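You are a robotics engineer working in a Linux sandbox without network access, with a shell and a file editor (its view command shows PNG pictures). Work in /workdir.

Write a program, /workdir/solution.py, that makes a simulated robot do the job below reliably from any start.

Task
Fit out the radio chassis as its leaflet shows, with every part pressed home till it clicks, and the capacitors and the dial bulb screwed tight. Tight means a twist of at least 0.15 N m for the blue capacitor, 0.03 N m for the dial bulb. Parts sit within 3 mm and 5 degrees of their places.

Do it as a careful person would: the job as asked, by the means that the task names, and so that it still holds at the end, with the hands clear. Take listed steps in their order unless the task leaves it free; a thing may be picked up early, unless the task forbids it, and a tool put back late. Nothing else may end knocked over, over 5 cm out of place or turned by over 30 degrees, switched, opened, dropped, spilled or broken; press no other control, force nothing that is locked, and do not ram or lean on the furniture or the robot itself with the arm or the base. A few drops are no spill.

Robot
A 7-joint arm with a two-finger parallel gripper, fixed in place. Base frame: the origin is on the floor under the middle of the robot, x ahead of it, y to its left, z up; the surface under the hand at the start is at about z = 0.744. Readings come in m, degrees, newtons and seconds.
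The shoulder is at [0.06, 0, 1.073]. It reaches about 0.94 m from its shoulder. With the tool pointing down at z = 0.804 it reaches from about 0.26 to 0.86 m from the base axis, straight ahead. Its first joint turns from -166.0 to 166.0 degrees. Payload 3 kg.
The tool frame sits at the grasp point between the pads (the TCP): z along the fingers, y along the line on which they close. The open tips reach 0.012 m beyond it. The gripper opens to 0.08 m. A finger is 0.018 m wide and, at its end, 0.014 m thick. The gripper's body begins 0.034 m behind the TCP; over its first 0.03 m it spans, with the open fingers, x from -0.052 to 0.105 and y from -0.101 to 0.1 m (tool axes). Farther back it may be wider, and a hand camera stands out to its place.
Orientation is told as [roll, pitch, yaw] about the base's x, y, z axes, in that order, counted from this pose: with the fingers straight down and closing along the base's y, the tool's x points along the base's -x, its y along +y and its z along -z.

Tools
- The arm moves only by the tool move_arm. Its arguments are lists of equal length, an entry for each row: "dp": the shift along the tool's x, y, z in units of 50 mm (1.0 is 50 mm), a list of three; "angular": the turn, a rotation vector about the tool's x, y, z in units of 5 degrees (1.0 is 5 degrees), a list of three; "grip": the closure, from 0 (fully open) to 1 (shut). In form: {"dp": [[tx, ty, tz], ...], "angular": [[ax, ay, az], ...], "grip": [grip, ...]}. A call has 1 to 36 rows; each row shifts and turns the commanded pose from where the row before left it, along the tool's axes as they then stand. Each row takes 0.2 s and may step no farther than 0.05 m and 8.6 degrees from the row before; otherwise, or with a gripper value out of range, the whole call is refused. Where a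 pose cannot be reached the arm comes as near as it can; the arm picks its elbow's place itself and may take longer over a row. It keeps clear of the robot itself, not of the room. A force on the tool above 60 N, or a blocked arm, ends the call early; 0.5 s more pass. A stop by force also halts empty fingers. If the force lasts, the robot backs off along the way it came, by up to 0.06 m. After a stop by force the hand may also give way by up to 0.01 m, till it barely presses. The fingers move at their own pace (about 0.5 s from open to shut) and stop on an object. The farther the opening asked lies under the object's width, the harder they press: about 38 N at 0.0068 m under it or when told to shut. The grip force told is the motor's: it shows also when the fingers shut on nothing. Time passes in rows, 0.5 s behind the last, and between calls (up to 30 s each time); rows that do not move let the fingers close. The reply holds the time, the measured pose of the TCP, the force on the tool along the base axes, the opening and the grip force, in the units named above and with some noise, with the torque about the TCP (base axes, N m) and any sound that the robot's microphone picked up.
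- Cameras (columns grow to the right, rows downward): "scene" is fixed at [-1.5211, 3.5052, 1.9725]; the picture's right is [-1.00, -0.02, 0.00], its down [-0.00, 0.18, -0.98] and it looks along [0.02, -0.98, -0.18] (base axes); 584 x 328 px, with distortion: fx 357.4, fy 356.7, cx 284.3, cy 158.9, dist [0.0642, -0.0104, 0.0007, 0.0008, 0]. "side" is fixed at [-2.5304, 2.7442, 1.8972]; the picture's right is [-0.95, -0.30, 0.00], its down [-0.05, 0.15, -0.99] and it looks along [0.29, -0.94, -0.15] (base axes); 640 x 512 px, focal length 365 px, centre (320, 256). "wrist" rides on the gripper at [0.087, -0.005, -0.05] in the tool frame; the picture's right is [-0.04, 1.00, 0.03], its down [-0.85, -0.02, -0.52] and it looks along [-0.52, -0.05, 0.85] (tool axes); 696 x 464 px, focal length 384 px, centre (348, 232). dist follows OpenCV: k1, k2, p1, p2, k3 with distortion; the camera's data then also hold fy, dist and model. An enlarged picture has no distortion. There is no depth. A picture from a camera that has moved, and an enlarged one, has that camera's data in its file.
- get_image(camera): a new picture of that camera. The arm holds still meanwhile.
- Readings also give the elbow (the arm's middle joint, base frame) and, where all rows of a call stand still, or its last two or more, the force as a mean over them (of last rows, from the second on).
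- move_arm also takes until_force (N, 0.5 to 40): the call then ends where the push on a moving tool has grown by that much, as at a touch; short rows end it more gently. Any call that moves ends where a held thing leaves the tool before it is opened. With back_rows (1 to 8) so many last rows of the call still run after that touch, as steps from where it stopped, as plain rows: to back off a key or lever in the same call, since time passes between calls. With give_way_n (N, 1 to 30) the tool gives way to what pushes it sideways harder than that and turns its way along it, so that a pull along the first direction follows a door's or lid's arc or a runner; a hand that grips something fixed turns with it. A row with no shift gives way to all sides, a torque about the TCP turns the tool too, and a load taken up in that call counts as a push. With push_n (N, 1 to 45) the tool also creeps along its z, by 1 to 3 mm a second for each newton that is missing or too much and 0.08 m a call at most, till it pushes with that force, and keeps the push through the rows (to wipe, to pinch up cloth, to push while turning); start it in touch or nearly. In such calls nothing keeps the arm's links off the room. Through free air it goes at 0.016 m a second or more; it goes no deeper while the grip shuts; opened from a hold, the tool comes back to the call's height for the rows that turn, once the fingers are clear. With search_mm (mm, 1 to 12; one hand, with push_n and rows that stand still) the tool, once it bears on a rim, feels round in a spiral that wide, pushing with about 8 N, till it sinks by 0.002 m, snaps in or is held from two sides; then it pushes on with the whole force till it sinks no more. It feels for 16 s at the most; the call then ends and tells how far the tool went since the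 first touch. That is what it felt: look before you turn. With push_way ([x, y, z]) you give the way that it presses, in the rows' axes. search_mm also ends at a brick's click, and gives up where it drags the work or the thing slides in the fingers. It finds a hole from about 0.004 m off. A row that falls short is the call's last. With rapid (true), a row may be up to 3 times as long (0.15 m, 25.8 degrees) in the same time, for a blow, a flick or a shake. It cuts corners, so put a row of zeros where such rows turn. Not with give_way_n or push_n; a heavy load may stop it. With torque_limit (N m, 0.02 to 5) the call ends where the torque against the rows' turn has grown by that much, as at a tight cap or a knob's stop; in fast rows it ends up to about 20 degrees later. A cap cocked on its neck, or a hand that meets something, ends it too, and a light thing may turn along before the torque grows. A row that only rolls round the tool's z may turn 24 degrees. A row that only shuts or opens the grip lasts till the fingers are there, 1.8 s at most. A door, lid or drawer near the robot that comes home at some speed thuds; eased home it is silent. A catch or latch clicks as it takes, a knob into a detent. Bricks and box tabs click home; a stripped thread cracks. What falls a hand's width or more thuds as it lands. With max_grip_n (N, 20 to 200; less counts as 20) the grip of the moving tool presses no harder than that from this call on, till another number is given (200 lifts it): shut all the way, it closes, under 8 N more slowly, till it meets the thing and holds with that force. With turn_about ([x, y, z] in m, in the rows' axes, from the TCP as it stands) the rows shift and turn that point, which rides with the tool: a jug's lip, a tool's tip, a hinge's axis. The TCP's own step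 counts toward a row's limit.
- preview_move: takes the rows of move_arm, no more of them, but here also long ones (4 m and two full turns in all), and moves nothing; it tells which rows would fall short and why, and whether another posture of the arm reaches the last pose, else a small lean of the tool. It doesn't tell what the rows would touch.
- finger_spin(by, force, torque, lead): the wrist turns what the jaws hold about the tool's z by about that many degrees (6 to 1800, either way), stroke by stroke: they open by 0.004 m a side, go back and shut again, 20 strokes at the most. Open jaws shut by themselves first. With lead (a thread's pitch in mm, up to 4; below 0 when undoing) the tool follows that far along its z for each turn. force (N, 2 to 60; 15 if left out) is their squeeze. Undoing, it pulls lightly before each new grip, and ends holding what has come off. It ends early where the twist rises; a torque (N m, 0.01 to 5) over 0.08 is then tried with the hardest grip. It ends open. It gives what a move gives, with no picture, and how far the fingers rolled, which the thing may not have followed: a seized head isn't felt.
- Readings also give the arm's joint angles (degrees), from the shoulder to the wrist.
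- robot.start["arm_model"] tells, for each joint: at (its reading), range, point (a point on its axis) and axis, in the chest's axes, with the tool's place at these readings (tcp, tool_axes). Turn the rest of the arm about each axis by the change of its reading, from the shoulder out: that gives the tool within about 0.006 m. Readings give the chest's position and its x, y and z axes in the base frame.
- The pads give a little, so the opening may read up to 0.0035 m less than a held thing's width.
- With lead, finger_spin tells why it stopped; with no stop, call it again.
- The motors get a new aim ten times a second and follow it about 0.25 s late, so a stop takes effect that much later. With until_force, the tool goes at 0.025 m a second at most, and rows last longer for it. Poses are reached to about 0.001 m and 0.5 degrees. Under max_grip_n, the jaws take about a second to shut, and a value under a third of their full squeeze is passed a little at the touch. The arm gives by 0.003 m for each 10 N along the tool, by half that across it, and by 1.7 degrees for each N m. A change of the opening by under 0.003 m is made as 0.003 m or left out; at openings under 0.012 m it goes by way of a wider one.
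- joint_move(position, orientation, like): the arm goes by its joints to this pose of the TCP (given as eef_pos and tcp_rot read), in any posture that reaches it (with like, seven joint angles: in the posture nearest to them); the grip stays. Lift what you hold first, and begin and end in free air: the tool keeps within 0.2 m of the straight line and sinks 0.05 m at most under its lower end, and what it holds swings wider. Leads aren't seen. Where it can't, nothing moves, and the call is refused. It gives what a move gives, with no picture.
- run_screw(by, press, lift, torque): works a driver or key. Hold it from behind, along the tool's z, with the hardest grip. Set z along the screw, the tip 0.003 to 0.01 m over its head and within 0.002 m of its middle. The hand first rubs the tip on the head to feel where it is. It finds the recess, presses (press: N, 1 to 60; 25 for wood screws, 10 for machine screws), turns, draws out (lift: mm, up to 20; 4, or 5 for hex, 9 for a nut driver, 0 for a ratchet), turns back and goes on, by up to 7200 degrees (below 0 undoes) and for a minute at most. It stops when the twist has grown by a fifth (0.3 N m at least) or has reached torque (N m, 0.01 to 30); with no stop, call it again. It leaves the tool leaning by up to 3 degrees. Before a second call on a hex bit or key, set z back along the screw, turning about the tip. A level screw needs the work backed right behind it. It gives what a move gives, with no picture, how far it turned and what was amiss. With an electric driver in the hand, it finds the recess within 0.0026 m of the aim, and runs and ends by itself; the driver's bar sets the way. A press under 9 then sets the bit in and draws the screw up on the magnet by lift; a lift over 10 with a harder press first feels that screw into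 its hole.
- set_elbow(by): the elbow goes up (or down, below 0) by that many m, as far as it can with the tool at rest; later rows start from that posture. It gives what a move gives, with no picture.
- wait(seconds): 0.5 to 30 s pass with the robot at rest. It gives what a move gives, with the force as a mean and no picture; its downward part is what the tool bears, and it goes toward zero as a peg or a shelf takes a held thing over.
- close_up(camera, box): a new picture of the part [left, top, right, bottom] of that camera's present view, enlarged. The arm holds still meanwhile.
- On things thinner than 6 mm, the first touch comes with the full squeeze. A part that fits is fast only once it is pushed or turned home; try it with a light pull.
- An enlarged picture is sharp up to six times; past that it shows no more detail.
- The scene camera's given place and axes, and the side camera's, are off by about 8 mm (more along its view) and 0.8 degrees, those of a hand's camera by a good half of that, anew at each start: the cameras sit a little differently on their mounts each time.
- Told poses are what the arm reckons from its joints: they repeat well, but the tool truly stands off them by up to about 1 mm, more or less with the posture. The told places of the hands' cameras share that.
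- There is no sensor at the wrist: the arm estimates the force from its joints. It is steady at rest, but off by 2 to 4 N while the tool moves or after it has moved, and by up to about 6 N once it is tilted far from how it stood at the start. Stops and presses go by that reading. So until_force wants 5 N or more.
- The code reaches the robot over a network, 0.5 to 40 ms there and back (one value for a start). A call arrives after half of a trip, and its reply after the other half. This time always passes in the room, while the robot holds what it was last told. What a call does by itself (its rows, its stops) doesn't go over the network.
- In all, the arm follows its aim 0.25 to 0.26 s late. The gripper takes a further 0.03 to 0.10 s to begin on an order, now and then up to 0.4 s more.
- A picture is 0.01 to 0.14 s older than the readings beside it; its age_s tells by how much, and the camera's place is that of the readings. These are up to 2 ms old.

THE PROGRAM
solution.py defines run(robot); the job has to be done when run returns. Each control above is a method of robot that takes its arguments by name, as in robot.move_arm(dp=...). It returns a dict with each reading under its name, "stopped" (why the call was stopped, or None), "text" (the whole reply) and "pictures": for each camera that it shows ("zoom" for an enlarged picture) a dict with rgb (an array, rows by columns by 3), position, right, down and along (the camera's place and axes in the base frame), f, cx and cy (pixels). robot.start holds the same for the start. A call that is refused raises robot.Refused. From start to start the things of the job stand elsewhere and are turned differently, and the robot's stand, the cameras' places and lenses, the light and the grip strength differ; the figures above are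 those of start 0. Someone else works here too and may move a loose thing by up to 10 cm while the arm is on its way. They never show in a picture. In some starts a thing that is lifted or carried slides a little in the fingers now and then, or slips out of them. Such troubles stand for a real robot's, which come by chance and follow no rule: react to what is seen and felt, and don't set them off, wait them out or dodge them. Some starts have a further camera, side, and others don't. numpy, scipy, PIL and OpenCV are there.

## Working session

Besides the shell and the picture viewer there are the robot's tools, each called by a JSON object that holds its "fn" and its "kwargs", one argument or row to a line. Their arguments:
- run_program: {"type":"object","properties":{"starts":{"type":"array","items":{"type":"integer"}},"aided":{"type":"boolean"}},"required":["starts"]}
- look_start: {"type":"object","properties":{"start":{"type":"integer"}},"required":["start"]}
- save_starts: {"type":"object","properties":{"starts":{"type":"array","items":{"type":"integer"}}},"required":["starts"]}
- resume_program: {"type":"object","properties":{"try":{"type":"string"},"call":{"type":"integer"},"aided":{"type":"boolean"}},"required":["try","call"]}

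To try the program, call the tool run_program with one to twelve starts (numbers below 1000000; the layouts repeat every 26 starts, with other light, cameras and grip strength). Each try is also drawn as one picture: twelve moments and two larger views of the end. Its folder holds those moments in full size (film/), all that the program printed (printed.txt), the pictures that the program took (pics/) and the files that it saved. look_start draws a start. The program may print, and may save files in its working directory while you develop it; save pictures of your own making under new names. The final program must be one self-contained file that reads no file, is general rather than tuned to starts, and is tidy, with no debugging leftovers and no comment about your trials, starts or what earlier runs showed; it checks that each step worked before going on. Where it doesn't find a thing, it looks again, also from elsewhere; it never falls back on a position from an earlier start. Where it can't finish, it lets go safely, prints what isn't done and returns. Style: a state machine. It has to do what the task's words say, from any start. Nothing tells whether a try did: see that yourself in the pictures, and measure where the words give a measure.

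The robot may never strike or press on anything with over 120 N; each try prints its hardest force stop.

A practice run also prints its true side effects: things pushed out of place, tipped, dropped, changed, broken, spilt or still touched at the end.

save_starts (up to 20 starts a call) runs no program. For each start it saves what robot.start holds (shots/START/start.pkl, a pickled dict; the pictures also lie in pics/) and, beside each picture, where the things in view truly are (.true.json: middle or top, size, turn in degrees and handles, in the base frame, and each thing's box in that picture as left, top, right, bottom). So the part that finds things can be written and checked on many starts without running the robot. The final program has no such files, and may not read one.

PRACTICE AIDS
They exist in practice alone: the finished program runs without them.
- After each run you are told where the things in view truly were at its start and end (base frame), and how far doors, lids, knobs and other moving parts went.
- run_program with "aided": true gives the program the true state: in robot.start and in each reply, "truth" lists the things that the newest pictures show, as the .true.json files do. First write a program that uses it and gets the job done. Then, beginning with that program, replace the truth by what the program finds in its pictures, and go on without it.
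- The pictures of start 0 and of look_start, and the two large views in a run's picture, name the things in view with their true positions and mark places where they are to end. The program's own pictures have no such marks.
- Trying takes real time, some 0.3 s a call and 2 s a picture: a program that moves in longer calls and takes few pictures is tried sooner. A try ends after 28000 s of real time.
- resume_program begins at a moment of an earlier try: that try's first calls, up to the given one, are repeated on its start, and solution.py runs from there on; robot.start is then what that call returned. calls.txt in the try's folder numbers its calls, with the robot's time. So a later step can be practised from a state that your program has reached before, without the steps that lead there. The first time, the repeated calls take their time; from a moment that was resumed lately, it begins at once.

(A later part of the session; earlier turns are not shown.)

{"fn": "run_program", "kwargs": {
  "starts": [5,8,13,3],
  "aided": true
}}

```text
start 5: the program ran to its end; ended at 2098 s after 1365 calls; force stops 1, the hardest at 60 N; side effects: valve small on the floor; picture: runs/032_start5/film.png
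truly, at the start (base frame, m): radio chassis middle [0.415, 0.207, 0.787], turned 6.0 degrees; red valve middle [0.533, 0.4, 0.787], turned -73.0 degrees; grey valve middle [0.366, 0.5, 0.752], turned -129.0 degrees; gold valve middle [0.541, 0.531, 0.753], turned 4.0 degrees; small glass valve middle [0.412, 0.527, 0.746], turned -87.0 degrees; small glass valve middle [0.65, 0.584, 0.746], turned -27.0 degrees; small glass valve middle [0.721, 0.34, 0.746], turned -92.0 degrees; screening can middle [0.391, -0.011, 0.752], turned 53.0 degrees; screening can middle [0.68, 0.106, 0.752], turned 95.0 degrees; screening can middle [0.401, 0.069, 0.752], turned -170.0 degrees; copper coil middle [0.434, 0.365, 0.752], turned -150.0 degrees; copper coil middle [0.65, 0.18, 0.752], turned 9.0 degrees; blue capacitor middle [0.879, -0.059, 0.75], turned -3.0 degrees; blue capacitor middle [0.602, 0.065, 0.75], turned -39.0 degrees; dial bulb middle [0.659, -0.147, 0.743], turned -41.0 degrees; white fuse middle [0.668, -0.052, 0.765], turned 104.0 degrees
truly, at the end (base frame, m): radio chassis middle [0.415, 0.207, 0.787], turned 6.0 degrees; red valve middle [0.396, 0.268, 0.826], turned -84.0 degrees; gold valve middle [0.419, 0.208, 0.827], turned 61.0 degrees; star block middle [0.565, 0.751, 0.749], turned -62.0 degrees; letter s block middle [0.478, 0.673, 0.747], turned -103.0 degrees; iron type frame middle [0.436, 0.841, 0.747], turned -43.0 degrees; letter l block middle [0.409, 0.682, 0.748], turned -119.0 degrees; letter b block middle [0.488, 0.612, 0.747], turned -88.0 degrees; spacing bar middle [0.597, 0.893, 0.744], turned -96.0 degrees; letter e block middle [0.421, 0.619, 0.747], turned -86.0 degrees; bookplate leaflet middle [0.753, 0.88, 0.874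], turned -86.0 degrees; red locking wedge middle [0.59, 0.597, 0.755], turned -82.0 degrees; valve holder middle [0.58, 0.436, 0.744], turned -83.0 degrees
tamp: the part does not click
pick: the fingers have not shut on the part
pick: the fingers have not shut on the part
pick: the fingers have not shut on the part
pick: the fingers have not shut on the part
pick: the hand met something
pick: the hand met something
choose: the hand does not get at the glass valve
choose: the hand does not get at the glass valve
Not fitted: glass valve, coil, coil, screening can, screening can, screening can

start 8: the program ran to its end; ended at 2233 s after 1415 calls; force stops 2, the hardest at 60 N; side effects: none; picture: runs/032_start8/film.png
truly, at the start (base frame, m): radio chassis middle [0.587, -0.012, 0.783], turned -90.0 degrees; red valve middle [0.678, 0.424, 0.75], turned -82.0 degrees; grey valve middle [0.599, 0.327, 0.783], turned -41.0 degrees; gold valve middle [0.551, 0.233, 0.75], turned -35.0 degrees; small glass valve middle [0.454, 0.103, 0.744], turned 83.0 degrees; small glass valve middle [0.759, 0.138, 0.744], turned 146.0 degrees; screening can middle [0.461, -0.139, 0.75], turned -91.0 degrees; screening can middle [0.417, -0.046, 0.75], turned -23.0 degrees; copper coil middle [0.651, 0.326, 0.772], turned -117.0 degrees; copper coil middle [0.44, 0.243, 0.75], turned -138.0 degrees; blue capacitor middle [0.743, -0.097, 0.748], turned 176.0 degrees; white fuse middle [0.687, -0.251, 0.762], turned 89.0 degrees; black aerial rod middle [0.738, -0.251, 0.762], turned 89.0 degrees; letter e block middle [0.463, 0.422, 0.746], turned -101.0 degrees; letter b block middle [0.593, 0.411, 0.747], turned -80.0 degrees; valve holder middle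 [0.699, 0.297, 0.742], turned -91.0 degrees
truly, at the end (base frame, m): radio chassis middle [0.586, -0.011, 0.783], turned -90.0 degrees; red valve middle [0.646, 0.001, 0.82], turned 45.0 degrees; grey valve middle [0.646, -0.053, 0.82], turned -132.0 degrees; gold valve middle [0.586, -0.015, 0.821], turned -124.0 degrees; small glass valve middle [0.525, 0.109, 0.808], turned -48.0 degrees; small glass valve middle [0.527, -0.131, 0.808], turned 143.0 degrees; small glass valve middle [0.526, -0.011, 0.808], turned -115.0 degrees; screening can middle [0.525, 0.109, 0.809], turned -52.0 degrees; screening can middle [0.526, -0.011, 0.809], turned -70.0 degrees; screening can middle [0.527, -0.131, 0.809], turned 150.0 degrees; copper coil middle [0.526, 0.049, 0.81], turned -79.0 degrees; copper coil middle [0.526, -0.071, 0.81], turned 180.0 degrees; blue capacitor middle [0.586, -0.074, 0.813], turned 113.0 degrees; dial bulb middle [0.586, 0.041, 0.796], turned -169.0 degrees; white fuse middle [0.585, 0.1, 0.793], turned 90.0 degrees; black aerial rod middle [0.645, 0.087, 0.83], turned 90.0 degrees
set_down: stopped in row 4: the held thing left the tool; the commanded pose is now the measured one
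tamp: the part does not click
tamp: the part does not click
press: the part does not click
press: the part does not click
press: the part does not click
press: the part does not click
All parts are fitted.

start 13: the program ran to its end; ended at 2085 s after 1329 calls; force stops 1, the hardest at 60 N; side effects: none; picture: runs/032_start13/film.png
truly, at the start (base frame, m): radio chassis middle [0.578, 0.038, 0.793], turned -3.0 degrees; red valve middle [0.461, 0.265, 0.76], turned -103.0 degrees; grey valve middle [0.558, 0.321, 0.76], turned -166.0 degrees; gold valve middle [0.48, 0.347, 0.76], turned 142.0 degrees; small glass valve middle [0.535, 0.205, 0.78], turned 159.0 degrees; small glass valve middle [0.442, 0.196, 0.754], turned -132.0 degrees; small glass valve middle [0.767, 0.169, 0.754], turned 29.0 degrees; screening can middle [0.701, -0.127, 0.76], turned -167.0 degrees; screening can middle [0.842, -0.107, 0.76], turned 141.0 degrees; screening can middle [0.498, -0.161, 0.76], turned -72.0 degrees; copper coil middle [0.776, 0.394, 0.76], turned -44.0 degrees; copper coil middle [0.83, 0.321, 0.76], turned -51.0 degrees; blue capacitor middle [0.463, -0.266, 0.758], turned 109.0 degrees; blue capacitor middle [0.579, -0.348, 0.758], turned -81.0 degrees; dial bulb middle [0.776, -0.335, 0.751], turned -81.0 degrees; white fuse middle [0.759, -0.218, 0.772], turned 112.0 degrees
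truly, at the end (base frame, m): radio chassis middle [0.577, 0.039, 0.793], turned -3.0 degrees; red valve middle [0.569, 0.099, 0.83], turned -67.0 degrees; grey valve middle [0.623, 0.096, 0.83], turned -60.0 degrees; gold valve middle [0.583, 0.041, 0.831], turned -66.0 degrees; small glass valve middle [0.575, -0.021, 0.817], turned -84.0 degrees; small glass valve middle [0.454, -0.015, 0.818], turned -69.0 degrees; small glass valve middle [0.694, -0.026, 0.818], turned -139.0 degrees; screening can middle [0.455, -0.015, 0.819], turned 62.0 degrees; screening can middle [0.575, -0.021, 0.819], turned -28.0 degrees; screening can middle [0.694, -0.026, 0.819], turned 98.0 degrees; copper coil middle [0.515, -0.018, 0.819], turned -90.0 degrees; copper coil middle [0.634, -0.024, 0.819], turned -78.0 degrees; blue capacitor middle [0.641, 0.036, 0.823], turned -49.0 degrees; blue capacitor middle [0.699, 0.033, 0.823], turned -80.0 degrees; dial bulb middle [0.526, 0.041, 0.805], turned 115.0 degrees; white fuse middle [0.468, 0.044, 0.802], turned -3.0 degrees
set_down: there is no place to set the part down
set_down: there is no place to set the part down
set_down: there is no place to set the part down
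set_down: there is no place to set the part down
set_down: there is no place to set the part down
set_down: there is no place to set the part down
set_down: there is no place to set the part down
set_down: there is no place to set the part down
tamp: the part does not click
set_down: there is no place to set the part down
set_down: there is no place to set the part down
set_down: there is no place to set the part down
set_down: there is no place to set the part down
set_down: there is no place to set the part down
set_down: there is no place to set the part down
set_down: there is no place to set the part down
set_down: there is no place to set the part down
tamp: the part does not click
press: the part does not click
press: the part does not click
All parts are fitted.

start 3: the program ran to its end; ended at 1162 s after 625 calls; force stops 0; side effects: none; picture: runs/032_start3/film.png
truly, at the start (base frame, m): radio chassis middle [0.504, 0.47, 0.781], turned -52.0 degrees; grey valve middle [0.198, 0.568, 0.747], turned 131.0 degrees; screening can middle [0.699, 0.137, 0.747], turned -61.0 degrees; screening can middle [0.542, 0.131, 0.747], turned -74.0 degrees; screening can middle [0.7, 0.452, 0.747], turned -162.0 degrees; copper coil middle [0.279, 0.654, 0.77], turned -111.0 degrees; copper coil middle [0.219, 0.718, 0.746], turned 40.0 degrees; blue capacitor middle [0.747, 0.192, 0.744], turned 146.0 degrees; blue capacitor middle [0.493, 0.211, 0.744], turned 130.0 degrees; dial bulb middle [0.849, 0.274, 0.737], turned -87.0 degrees; white fuse middle [0.727, 0.344, 0.759], turned 139.0 degrees; black aerial rod middle [0.761, 0.384, 0.759], turned 139.0 degrees
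truly, at the end (base frame, m): radio chassis middle [0.504, 0.47, 0.781], turned -52.0 degrees; red valve middle [0.633, 0.495, 0.747], turned -145.0 degrees; grey valve middle [0.58, 0.474, 0.819], turned -58.0 degrees; gold valve middle [0.507, 0.467, 0.819], turned -74.0 degrees; small glass valve middle [0.406, 0.332, 0.741], turned 162.0 degrees; small glass valve middle [0.343, 0.801, 0.741], turned -177.0 degrees; screening can middle [0.204, 0.427, 0.747], turned 133.0 degrees; copper coil middle [0.279, 0.654, 0.77], turned -111.0 degrees; copper coil middle [0.219, 0.718, 0.746], turned 40.0 degrees; blue capacitor middle [0.544, 0.419, 0.812], turned 139.0 degrees; blue capacitor middle [0.582, 0.372, 0.812], turned 157.0 degrees; dial bulb middle [0.471, 0.512, 0.794], turned 23.0 degrees; white fuse middle [0.433, 0.559, 0.791], turned -52.0 degrees; black aerial rod middle [0.489, 0.588, 0.829], turned 128.0 degrees; radio leaflet middle [0.735, 0.64, 0.859], turned -43.0 degrees; parts holder middle [0.693, 0.303, 0.746], turned -41.0 degrees
tamp: the part does not click
choose: the hand does not get at the red valve
choose: the hand does not get at the red valve
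choose: the hand does not get at the red valve
choose: the hand does not get at the red valve
choose: the hand does not get at the red valve
choose: the hand does not get at the red valve
Not fitted: red valve, glass valve, glass valve, glass valve, coil, coil, screening can, screening can, screening can
```

```bash
cd /workdir; for s in 5 8 13 3; do echo "== $s"; grep -A12 "TAMP" runs/032_start$s/log.txt | grep "TAMP\|push_n\|until_force\|SETBACK\|{}" | sed 's/T \[[^]]*\]//; s/| mean force: \[[^]]*\]//' | cut -c1-130 | head -40; done | head -110
```

```text
== 5
[360s #214 p54 cpu27] TAMP fuse
      #219 move_arm {'until_force': 7} [298.1 194.3 820.8] F [-1.7, 1.1, 3.2]  w 0.0 | stopped in row 27: UF
      #220 move_arm {'push_n': 10} [298.  194.6 820. ] F [-0.9, 1.2, 8.3]  w 0.0 
      #221 move_arm {'push_n': 18} [298.1 194.5 817.4] F [2.7, 0.9, 15.4]  w 0.0 
      #222 move_arm {'push_n': 26} [297.4 194.4 815.7] F [-0.9, -0.7, 25.8]  w 0.0  / heard: snap
      #223 move_arm {'until_force': 7} [297.4 194.5 816.5] F [-0.4, 0.8, 2.1]  w 0.0 | stopped in row 2: UF
[950s #528 p109 cpu44] TAMP red valve
      #533 move_arm {'until_force': 7} [396.4 267.2 887. ] F [-0.1, -1.1, 2.6]  w 0.0 | stopped in row 17: UF
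      #534 move_arm {'push_n': 10} [396.4 267.3 886.7] F [0.0, -1.6, 8.6]  w 0.0 
      #535 move_arm {'push_n': 18} [396.7 267.6 885.5] F [0.1, -1.6, 16.2]  w 0.0 
      #536 move_arm {'push_n': 26} [396.1 266.9 881.3] F [0.1, -1.9, 0.3]  w 0.0  / heard: snap / stopped in row 3: the force on t
[1044s #591 p119 cpu48] TAMP glass valve
      #595 move_arm {} [296.7 132.6 886.2] F [0.0, 0.7, 0.7]  w 0.0  / heard: thud, thud
      #597 move_arm {'push_n': 10} [296.  132.5 826.9] F [0.3, 1.5, 3.1]  w 0.0 
      #598 move_arm {'push_n': 18} [293.4 131.  815.7] F [0.0, 0.5, 3.2]  w 0.0 
   !! SETBACK the part does not click [0.296 0.132 0.833] [  20.   -2.   13.  163.  -12.   45. -190.]
== 8
[386s #235 p61 cpu30] TAMP fuse
      #240 move_arm {'until_force': 7} [584.7 100.2 814.2] F [2.1, -3.2, 1.0]  w 0.0 | stopped in row 27: UF
      #241 move_arm {'push_n': 10} [584.6  99.6 812.3] F [-0.9, -3.2, 9.7]  w 0.0 
      #242 move_arm {'push_n': 18} [584.8 100.1 810.5] F [-0.2, -0.8, 18.0]  w 0.0  / heard: snap
      #243 move_arm {'until_force': 7} [584.7 100.1 811. ] F [2.0, -2.1, 1.5]  w 0.0 | stopped in row 2: UF
[1114s #636 p132 cpu53] TAMP red valve
      #641 move_arm {'until_force': 7} [645.4   0.2 878.3] F [0.7, -0.5, 0.1]  w 0.0 | stopped in row 23: UF
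      #642 move_arm {'push_n': 10} [645.    0.1 878. ] F [0.2, -1.1, 9.9]  w 0.0 
      #643 move_arm {'push_n': 18} [644.9  -0.1 877. ] F [0.0, 1.6, 18.1]  w 0.0 
      #644 move_arm {'push_n': 26} [645.   -0.2 873.1] F [-2.1, 0.0, 25.4]  w 0.0  / heard: snap
      #645 move_arm {'until_force': 7} [643.8  -1.  873.1] F [0.7, -1.7, 1.2]  w 0.0 | stopped in row 2: UF
[1282s #752 p151 cpu62] TAMP glass valve
      #757 move_arm {'until_force': 7} [525.8 107.9 852.2] F [1.1, -0.1, 0.8]  w 0.0 | stopped in row 17: UF
      #758 move_arm {'push_n': 10} [525.5 107.5 848.1] F [0.9, -3.9, 7.7]  w 0.0 
      #759 move_arm {'push_n': 18} [525.  107.  844.1] F [0.7, -1.5, -0.4]  w 0.0  / stopped in row 4: the force on the tool passe
      #760 move_arm {'push_n': 26} [522.3 106.7 822.1] F [1.7, -1.1, 0.3]  w 0.0 
   !! SETBACK the part does not click [0.526 0.108 0.825] [  -1.   16.   13.  141.   -8.   23. -154.]
[1679s #1030 p198 cpu81] TAMP coil
      #1035 move_arm {'until_force': 7} [526.   48.3 852.8] F [2.8, -2.3, -0.3]  w 0.0 | stopped in row 17: UF
      #1036 move_arm {'push_n': 10} [525.9  48.2 851.7] F [0.7, -3.0, 10.0]  w 0.0  / heard: snap
      #1054 move_arm {} [452.1 253.8 759.1] F [0.4, -0.2, -1.7]  w 0.0284 
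[1844s #1147 p218 cpu86] TAMP screening can
      #1148 move_arm {'until_force': 7} [524.7 109.2 833.6] F [0.9, -1.9, -0.2]  w 0.0305 | stopped in row 1: UF
      #1152 move_arm {'until_force': 7} [524.5 109.6 854. ] F [1.6, -0.7, 1.1]  w 0.0 | stopped in row 16: UF
      #1153 move_arm {'push_n': 10} [524.4 109.6 853.8] F [0.7, -2.6, 9.3]  w 0.0 
      #1154 move_arm {'push_n': 18} [524.7 109.8 853.7] F [0.9, -2.0, 17.7]  w 0.0 
      #1155 move_arm {'push_n': 26} [525.  109.7 853.5] F [-2.0, -1.5, 24.8]  w 0.0 
      #1156 move_arm {'until_force': 7} [524.1 110.  854. ] F [2.6, -1.3, 0.5]  w 0.0 | stopped in row 2: UF
   !! SETBACK the part does not click [0.525 0.111 0.833] [ -16.   17.   27.  141.  -18.   25. -107.]
== 13
[382s #228 p59 cpu29] TAMP fuse
      #233 move_arm {'until_force': 7} [467.8  42.6 826. ] F [0.3, 1.3, 1.1]  w 0.0 | stopped in row 27: UF
      #234 move_arm {'push_n': 10} [467.7  42.6 825.7] F [-1.6, 0.6, 10.9]  w 0.0 
      #235 move_arm {'push_n': 18} [467.3  42.7 824.8] F [-2.2, 0.4, 19.3]  w 0.0 
      #236 move_arm {'push_n': 26} [467.3  42.9 820.9] F [-0.2, -1.1, 17.9]  w 0.0  / heard: snap
      #237 move_arm {'until_force': 7} [467.5  42.8 821.3] F [0.8, 0.1, 1.7]  w 0.0 | stopped in row 2: UF
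[1001s #563 p118 cpu40] TAMP red valve
      #568 move_arm {'until_force': 7} [569.4  98.2 889. ] F [0.0, 0.5, -0.1]  w 0.0 | stopped in row 18: UF
      #569 move_arm {'push_n': 10} [569.4  98.3 887.9] F [-0.6, 0.4, 10.5]  w 0.0 
      #570 move_arm {'push_n': 18} [569.5  98.1 886.8] F [-0.2, 1.3, 17.4]  w 0.0 
      #571 move_arm {'push_n': 26} [568.9  98.3 883.2] F [0.0, -0.3, 2.5]  w 0.0  / heard: snap / stopped in row 2: the force on t
[1100s #638 p130 cpu44] TAMP glass valve
      #644 move_arm {'push_n': 10} [453.9 -16.3 834.3] F [0.3, 1.2, 1.1]  w 0.0 
      #645 move_arm {'push_n': 18} [452.2 -16.1 819.3] F [0.4, 0.2, 2.2]  w 0.0 
   !! SETBACK the part does not click [ 0.457 -0.017  0.842] [  -3.    4.    1.  157.   -0.   20. -106.]
      #670 move_arm {} [346.6 -25.2 762.9] F [1.6, 0.5, 1.7]  w 0.0177 
[1804s #1131 p211 cpu60] TAMP screening can
      #1136 move_arm {'until_force': 7} [455.6 -16.  862.6] F [-0.9, -0.3, 3.2]  w 0.0 | stopped in row 19: UF
      #1137 move_arm {'push_n': 10} [455.5 -16.  862.5] F [-1.4, 0.0, 9.9]  w 0.0 
      #1138 move_arm {'push_n': 18} [455.5 -16.  862.4] F [-4.0, 0.0, 18.2]  w 0.0 
      #1139 move_arm {'push_n': 26} [455.5 -16.  862.3] F [-6.5, 0.1, 26.0]  w 0.0 
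      #1140 move_arm {'until_force': 7} [455.7 -15.9 862.6] F [-0.9, -0.2, 3.5]  w 0.0 | stopped in row 2: UF
   !! SETBACK the part does not click [ 0.455 -0.016  0.844] [  -6.    3.    3.  157.   -0.   20. -126.]
== 3
[381s #222 p57 cpu28] TAMP fuse
      #227 move_arm {'until_force': 7} [432.6 560.  809.9] F [-0.2, -2.1, 2.0]  w 0.0 | heard: snap / stopped in row 28: UF
      #244 move_arm {} [762.  383.3 766.7] F [-1.0, 0.7, 0.2]  w 0.0085 
[1066s #565 p118 cpu46] TAMP red valve
      #571 move_arm {'push_n': 10} [545.4 517.3 845. ] F [-0.9, 0.9, 2.1]  w 0.0 
      #572 move_arm {'push_n': 18} [543.9 515.2 826.3] F [-0.3, 0.9, 0.0]  w 0.0 
   !! SETBACK the part does not click [0.545 0.517 0.853] [  37.   44.   12.   87.  -11.   50. -111.]
   !! SETBACK the hand does not get at the red valve [0.568 0.541 0.987] [ 49.  40.   3.  72. -22.  69. -92.]
   !! SETBACK the hand does not get at the red valve [0.634 0.506 0.888] [ 42.  53.   4.  65. -19.  64. -83.]
```

```bash
cd /workdir; n=$(grep -n "have not shut" runs/032_start5/log.txt | head -1 | cut -d: -f1); sed -n "$((n-26)),$((n+62))p" runs/032_start5/log.txt | sed 's/T \[[^]]*\]//; s/| mean force: \[[^]]*\]//' | cut -c1-165
```

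```text
      #628 move_arm {'until_force': 7} [357.3 456.8 766.3] F [-0.1, -1.4, 1.9]  w 0.0298 | stopped in row 13: UF
[1113s #630 p124 cpu51] INSPECT glass valve
   saw screening can s0.76 tilt 90 (true 90) err [-0.4 -0.8 -0.1]
   MISSING {'glass valve': 1}
[1120s #637 p126 cpu52] INSPECT glass valve
   saw glass valve s0.63 tilt 90 (true 90) err [ 0.4 -0.5  0.4]
   MISSING {'glass valve': 1}
[1128s #643 p128 cpu52] SEARCH glass valve
   saw coil s0.67 tilt 90 (true 90) err [-0.7 -1.3 -0.6]
   saw glass valve s0.54 tilt 91 (true 90) err [ 0.4 -0.9 -0.3]
   saw glass valve s0.23 tilt 88 (true 90) err [ -42.6 -212.6   47.8]
   grasp glass valve use1 c2.9 skew0 lean45 roll-0 at [ 5.  0. 17.] w20.4 open34 xyz [0.678 0.127 0.794]
[1141s #655 p132 cpu54] PICK glass valve
   sight pick glass valve s0.08 tilt 88 (true 90) err [ -41.9 -213.7   47.8] off [ 0.7 -1.1  0. ]
[1147s #659 p133 cpu54] INSPECT glass valve
   saw screening can s0.71 tilt 90 (true 90) err [-0.6 -1.2 -0.1]
   saw coil s0.68 tilt 89 (true 90) err [-0.7 -0.7 -0.8]
   MISSING {'glass valve': 1}
[1153s #665 p135 cpu54] SEARCH glass valve
   saw screening can s0.70 tilt 90 (true 90) err [-0.6 -1.1  0.5]
   saw coil s0.66 tilt 89 (true 90) err [-0.5 -0.9 -0.6]
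   saw glass valve s0.31 tilt 87 (true 90) err [-5.2 -9.5 15.7]
   grasp glass valve use1 c6.2 skew0 lean45 roll22 at [ 5. -0. 17.] w20.4 open34 xyz [0.716 0.33  0.762]
[1166s #677 p139 cpu57] PICK glass valve
   sight pick glass valve s0.05 tilt 87 (true 90) err [-5.1 -9.7 15.7] off [ 0.2 -0.1  0. ]
      #684 move_arm {} [711.  315.  770.2] F [1.4, -2.8, -0.3]  w 0.0 
   !! SETBACK the fingers have not shut on the part [0.711 0.315 0.77 ] [20. 50.  5. 93. 92. 26. 24.]
[1178s #685 p140 cpu57] RECOVER glass valve
[1180s #686 p140 cpu58] INSPECT glass valve
   saw glass valve s0.62 tilt 90 (true 90) err [ 0.3 -0.7 -0.2]
   MISSING {'glass valve': 1}
[1189s #693 p142 cpu58] SEARCH glass valve
   saw coil s0.64 tilt 88 (true 90) err [-0.7 -1.1 -0.4]
   saw glass valve s0.51 tilt 90 (true 90) err [ 0.3 -1.2  0. ]
   MISSING {'glass valve': 1}
[1201s #705 p146 cpu59] SEARCH glass valve
   saw coil s0.65 tilt 88 (true 90) err [-0.9 -1.3 -1.2]
   saw glass valve s0.53 tilt 91 (true 90) err [ 0.3 -0.8 -1. ]
   MISSING {'glass valve': 1}
[1215s #717 p150 cpu61] SEARCH glass valve
   saw coil s0.63 tilt 89 (true 90) err [-0.7 -1.  -0.7]
   saw glass valve s0.55 tilt 92 (true 90) err [ 0.3 -0.7 -0.9]
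   MISSING {'glass valve': 1}
[1228s #729 p154 cpu62] SEARCH glass valve
   saw coil s0.64 tilt 90 (true 90) err [-0.6 -1.1 -0.4]
   saw glass valve s0.54 tilt 91 (true 90) err [ 0.4 -0.9 -0.8]
   MISSING {'glass valve': 1}
[1242s #741 p158 cpu63] SEARCH glass valve
   saw coil s0.65 tilt 90 (true 90) err [-0.6 -1.2 -0.5]
   saw glass valve s0.54 tilt 91 (true 90) err [ 0.2 -0.9 -0.6]
   MISSING {'glass valve': 1}
[1255s #753 p162 cpu64] SEARCH glass valve
   saw coil s0.64 tilt 90 (true 90) err [-0.7 -1.1 -0.4]
   saw glass valve s0.54 tilt 92 (true 90) err [ 0.3 -0.8 -1. ]
   saw glass valve s0.20 tilt 90 (true 90) err [ -42.6 -217.    48.1]
   grasp glass valve use1 c2.9 skew0 lean45 roll-0 at [ 5.  0. 17.] w20.4 open34 xyz [0.678 0.123 0.794]
[1268s #765 p166 cpu66] PICK glass valve
   sight pick glass valve s0.08 tilt 90 (true 90) err [ -42.2 -216.8   48.1] off [0.4 0.2 0. ]
[1274s #769 p167 cpu66] INSPECT glass valve
   saw screening can s0.74 tilt 90 (true 90) err [-0.6 -1.3  0.2]
   saw coil s0.65 tilt 89 (true 90) err [-0.7 -0.9 -0.8]
   MISSING {'glass valve': 1}
[1280s #775 p169 cpu67] SEARCH glass valve
   saw screening can s0.71 tilt 90 (true 90) err [-0.7 -1.1  0.4]
   saw coil s0.65 tilt 89 (true 90) err [-0.6 -0.8 -0.5]
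   saw glass valve s0.30 tilt 87 (true 90) err [-5.4 -9.8 16. ]
   grasp glass valve use1 c7.5 skew0 lean40 roll-22 at [7. 0. 5.] w20.4 open34 xyz [0.716 0.33  0.762]
[1294s #787 p173 cpu69] PICK glass valve
   sight pick glass valve s0.10 tilt 87 (true 90) err [-4.6 -9.5 16.3] off [0.8 0.3 0.3]
      #794 move_arm {} [712.9 332.3 769.2] F [1.0, -1.7, -0.1]  w 0.0 
   !! SETBACK the fingers have not shut on the part [0.713 0.333 0.769] [  17.   53.   13.   92.   79.   15. -147.]
[1309s #795 p174 cpu69] RECOVER glass valve
[1312s #796 p174 cpu70] INSPECT glass valve
   saw glass valve s0.63 tilt 90 (true 90) err [ 0.2 -0.9  0.6]
   MISSING {'glass valve': 1}
[1321s #803 p176 cpu71] SEARCH glass valve
   saw coil s0.64 tilt 89 (true 90) err [-1.  -1.3 -0.8]
   saw glass valve s0.63 tilt 91 (true 90) err [ 0.3 -0.8  0.1]
   MISSING {'glass valve': 1}
[1333s #815 p180 cpu72] SEARCH glass valve
   saw coil s0.67 tilt 90 (true 90) err [-1.1 -1.4 -0.8]
   saw glass valve s0.59 tilt 91 (true 90) err [ 0.1 -1.   0.3]
   saw glass valve s0.23 tilt 0 (true 90) err [-101.6   68.9   28. ]
   grasp glass valve use0 c0.3 skew-0 lean90 roll-0 at [ 0. -0. 19.] w20.4 open34 xyz [0.644 0.408 0.774]
[1348s #828 p184 cpu74] PICK glass valve
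   sight pick glass valve s0.02 tilt 0 (true 90) err [  -5.6 -175.8   28. ] off [-0.1  0.2  0. ]
[1353s #832 p185 cpu74] INSPECT glass valve
   MISSING {'glass valve': 1}
[1361s #838 p187 cpu74] SEARCH glass valve
```

```bash
cd /workdir; ls; wc -l src/*; cat dev/build.sh; cat dev/hook.py; cat dev/ed.py
```

```text
data
dev
pics
runs
shots
solution.py
src
start0
    96 src/00_head.py
   147 src/10_view.py
    88 src/20_chassis.py
   120 src/25_room.py
   235 src/30_parts.py
    74 src/40_scene.py
   158 src/42_search.py
   329 src/50_arm.py
   199 src/60_plan.py
   228 src/70_bench.py
   376 src/80_job.py
  2050 total
#!/bin/bash
# usage: build.sh [extra files]; writes dev/lib.py and solution.py
cd /workdir; python3 - "$@" <<'P'
import glob,sys
s='\n\n\n'.join(open(f).read().strip('\n') for f in sorted(glob.glob('src/*.py')))+'\n'
open('dev/lib.py','w').write(s)
if sys.argv[1:]!=['-']: open('solution.py','w').write(s+''.join('\n\n'+open(f).read() for f in sys.argv[1:]))
P
import pickle, time, sys, os
np.set_printoptions(suppress=True,linewidth=200,precision=3,legacy='1.25')
cv2.setNumThreads(1)
NAMES={'dial bulb':'dial bulb','white fuse':'fuse','black aerial rod':'aerial rod','red valve':'red valve','gold valve':'gold valve','grey valve':'grey valve','blue capacitor':'capacitor','small glass valve':'glass valve','copper coil':'coil','screening can':'screening can'}
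MAX_CALLS,MAX_REAL,T0=2600,170*60,time.time()
class Log:
    f=None; truth=[]; pics=0; calls=0; clock=0; data=[]; state=''; tool=None
def log(*a):
    print(*a,file=Log.f,flush=True)
def plain(p): return p and (p.kind.name,p.centre,p.axis,p.score)
def true_of(p):
    T=[t for t in Log.truth if NAMES.get(t['name'])==p.kind.name]
    return min(T,key=lambda t:np.linalg.norm(p.centre-t['centre'])) if T else None
def err(p,axes=np.eye(3)):
    t=true_of(p); return f"{p.kind.name} s{p.score:.2f} tilt {angle_between(p.axis,UP):.0f}"+(f" (true {t['tilt']}) err {((p.centre-t['centre'])@axes*1000).round(1)}" if t else f' at {p.centre}')
class Proxy:
    def __init__(s,r): s.r=r; s.start=r.start; s.Refused=r.Refused
    def __getattr__(s,n):
        def f(**k):
            if Log.calls>=MAX_CALLS or time.time()-T0>MAX_REAL: raise SystemExit('dev limit')
            d=getattr(s.r,n)(**k); Log.calls+=1; Log.clock=d.get('clock',Log.clock)
            if n=='get_image': Log.pics+=1; Log.truth=d.get('truth') or []
            else:
                extra=[l for l in d['text'].split('\n') if l and not l.startswith(('clock','eef_pos','tcp_rot','ft_force','wrist_torque','grip_width','finger_force','joint angles','elbow','chest','joints allow','stops so far'))]
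                if d['stopped'] or (Log.state=='pick' and k.get('grip')==[1,1]) or (Log.state in('press','tamp') and d['ft_force'][2]>40) or 'push_n' in k or n=='finger_spin' or any('heard' in l or 'reach' in l or 'short' in l for l in extra):
                    log(f'      #{Log.calls}',n,{a:b for a,b in k.items() if a not in('dp','angular','grip','push_way')},np.array(d['eef_pos'])*1000,'F',d['ft_force'],'T',d['wrist_torque'],'w',d['grip_width'],'|',' / '.join(extra).replace("the force on the tool changed by as much as was asked; the commanded pose now lies on the row's line, as far along as the tool got",'UF')[:400])
            return d
        return f
def hook(job):
    import types
    bench,arm=job.bench,job.arm
    def wrap(name):
        f=getattr(job,name)
        def g():
            Log.state=name
            if name!='choose': log(f'[{Log.clock:.0f}s #{Log.calls} p{Log.pics} cpu{time.process_time():.0f}] {name.upper()}',job.seat and job.seat.name)
            try: r=f()
            except (ValueError,IndexError,TypeError,AttributeError,KeyError,cv2.error):
                import traceback; log('   !! ERROR',traceback.format_exc()); raise Setback('error')
            except Setback as e: log('   !! SETBACK',e,arm.pose.position,np.degrees(arm.joints).round()); raise
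            if name=='choose' and r is State.PICK:
                h=job.grasp.pose.to_tool(job.part); A=job.grasp.pose.axes
                log(f'   grasp {job.part.kind.name} use{job.grasp.use} c{job.grasp.cost:.1f} skew{np.degrees(np.arcsin(np.clip(h.axis[1],-1,1))):.0f} lean{np.degrees(np.arcsin(np.clip(-h.axis[2],-1,1))):.0f} roll{np.degrees(np.arcsin(A[2,1])):.0f} at {(h.centre*1000).round()} w{job.grasp.width*1000:.1f} open{job.grasp.opening*1000:.0f} xyz {job.part.centre}')
            if name in('inspect','search'):
                for p in bench.just_seen: log('   saw',err(p))
            if name in('inspect','search','survey') and bench.missing(): log('   MISSING',dict(bench.missing()))
            if name=='survey': log('   found',[(p.kind.name,round(p.score,2)) for p in bench.loose],'scale',bench.chassis.scale)
            if name=='read': log('   ',[s.name for s in bench.seats[5:8]])
            if name in('insert','press') and job.held: log(f'   short {job.short_of_seat()*1000:.1f} aside',((arm.pose.position-job.seating.pose.position)*1000).round(1)[:2])
            return r
        setattr(job,name,g)
    for s in State:
        if s is not State.DONE: wrap(s.name.lower())
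    shoot=bench.camera.shoot
    def shoot2():
        v=shoot()
        Log.data.append(dict(pic=Log.pics,call=Log.calls,state=Log.state,p=arm.pose.position,R=arm.pose.axes,w=arm.width,q=arm.joints,truth=Log.truth,held=plain(job.held),part=plain(job.part),seat=job.seat and vars(job.seat).copy(),chassis=bench.chassis and vars(bench.chassis).copy(),err=bench.camera.mount_error,white=bench.white,loose=[plain(p) for p in bench.loose],done=[s.done for s in bench.seats],names=[s.name for s in bench.seats],
            table=bench.table and (vars(bench.table.frame),bench.table.low,bench.table.high),cards=[vars(k) for k in bench.cards],holders=[vars(h.frame) for h in bench.holders]))
        return v
    bench.camera.shoot=shoot2
    lah=job.look_at_held
    def lah2():
        before=arm.pose.to_world(job.held); r=lah(); log('   held',err(arm.pose.to_world(job.held),arm.pose.axes),'| prior',err(before,arm.pose.axes).split('err')[-1],f'slid {r[1]*1000:.1f}'); return r
    job.look_at_held=lah2
    sg=bench.sighting
    def sg2(views,part,*a):
        r=sg(views,part,*a); log('   sight',Log.state,err(r),'off',((r.centre-part.centre)*1000).round(1)); return r
    bench.sighting=sg2
    tc=bench.track_chassis
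    def tc2(views):
        c=bench.chassis; r=tc(views); T=[t for t in Log.truth if 'chassis' in t['name']]
        log('   chassis',r,'moved',((bench.chassis.origin-c.origin)*1000).round(1),round(bench.chassis.yaw-c.yaw,2),'err',T and ((bench.chassis.origin-T[0]['centre'])[:2]*1000).round(1)); return r
    bench.track_chassis=tc2
def run(robot):
    Log.f=open('log.txt','w'); job=Job(Proxy(robot)); hook(job)
    try: job.run()
    finally:
        log(f'[{Log.clock:.0f}s #{Log.calls} p{Log.pics} cpu{time.process_time():.0f}] END',[s.name for s in job.bench.seats if not s.done])
        pickle.dump(dict(data=Log.data,start={k:v for k,v in robot.start.items() if k!='pictures'}),open('log.pkl','wb'))
import re
def sub(f,a,b,n=1):
    f='/workdir/'+(f if '/' in f else 'src/'+f); s=open(f).read(); assert a in s,(f,a); open(f,'w').write(s.replace(a,b,n))
def put(f,code):
    """replace the def/class with the same name and indent"""
    f='/workdir/'+(f if '/' in f else 'src/'+f); s=open(f).read(); code=code.strip('\n')+'\n'
    m=re.match(r'( *)(def|class) (\w+)',code); ind=m.group(1)
    r=re.search(rf'^{ind}{m.group(2)} {m.group(3)}\b.*\n(?:(?:\n*{ind} +\S.*\n))*',s,re.M); assert r,(f,m.group(3))
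    open(f,'w').write(s[:r.start()]+code+s[r.end():])
```

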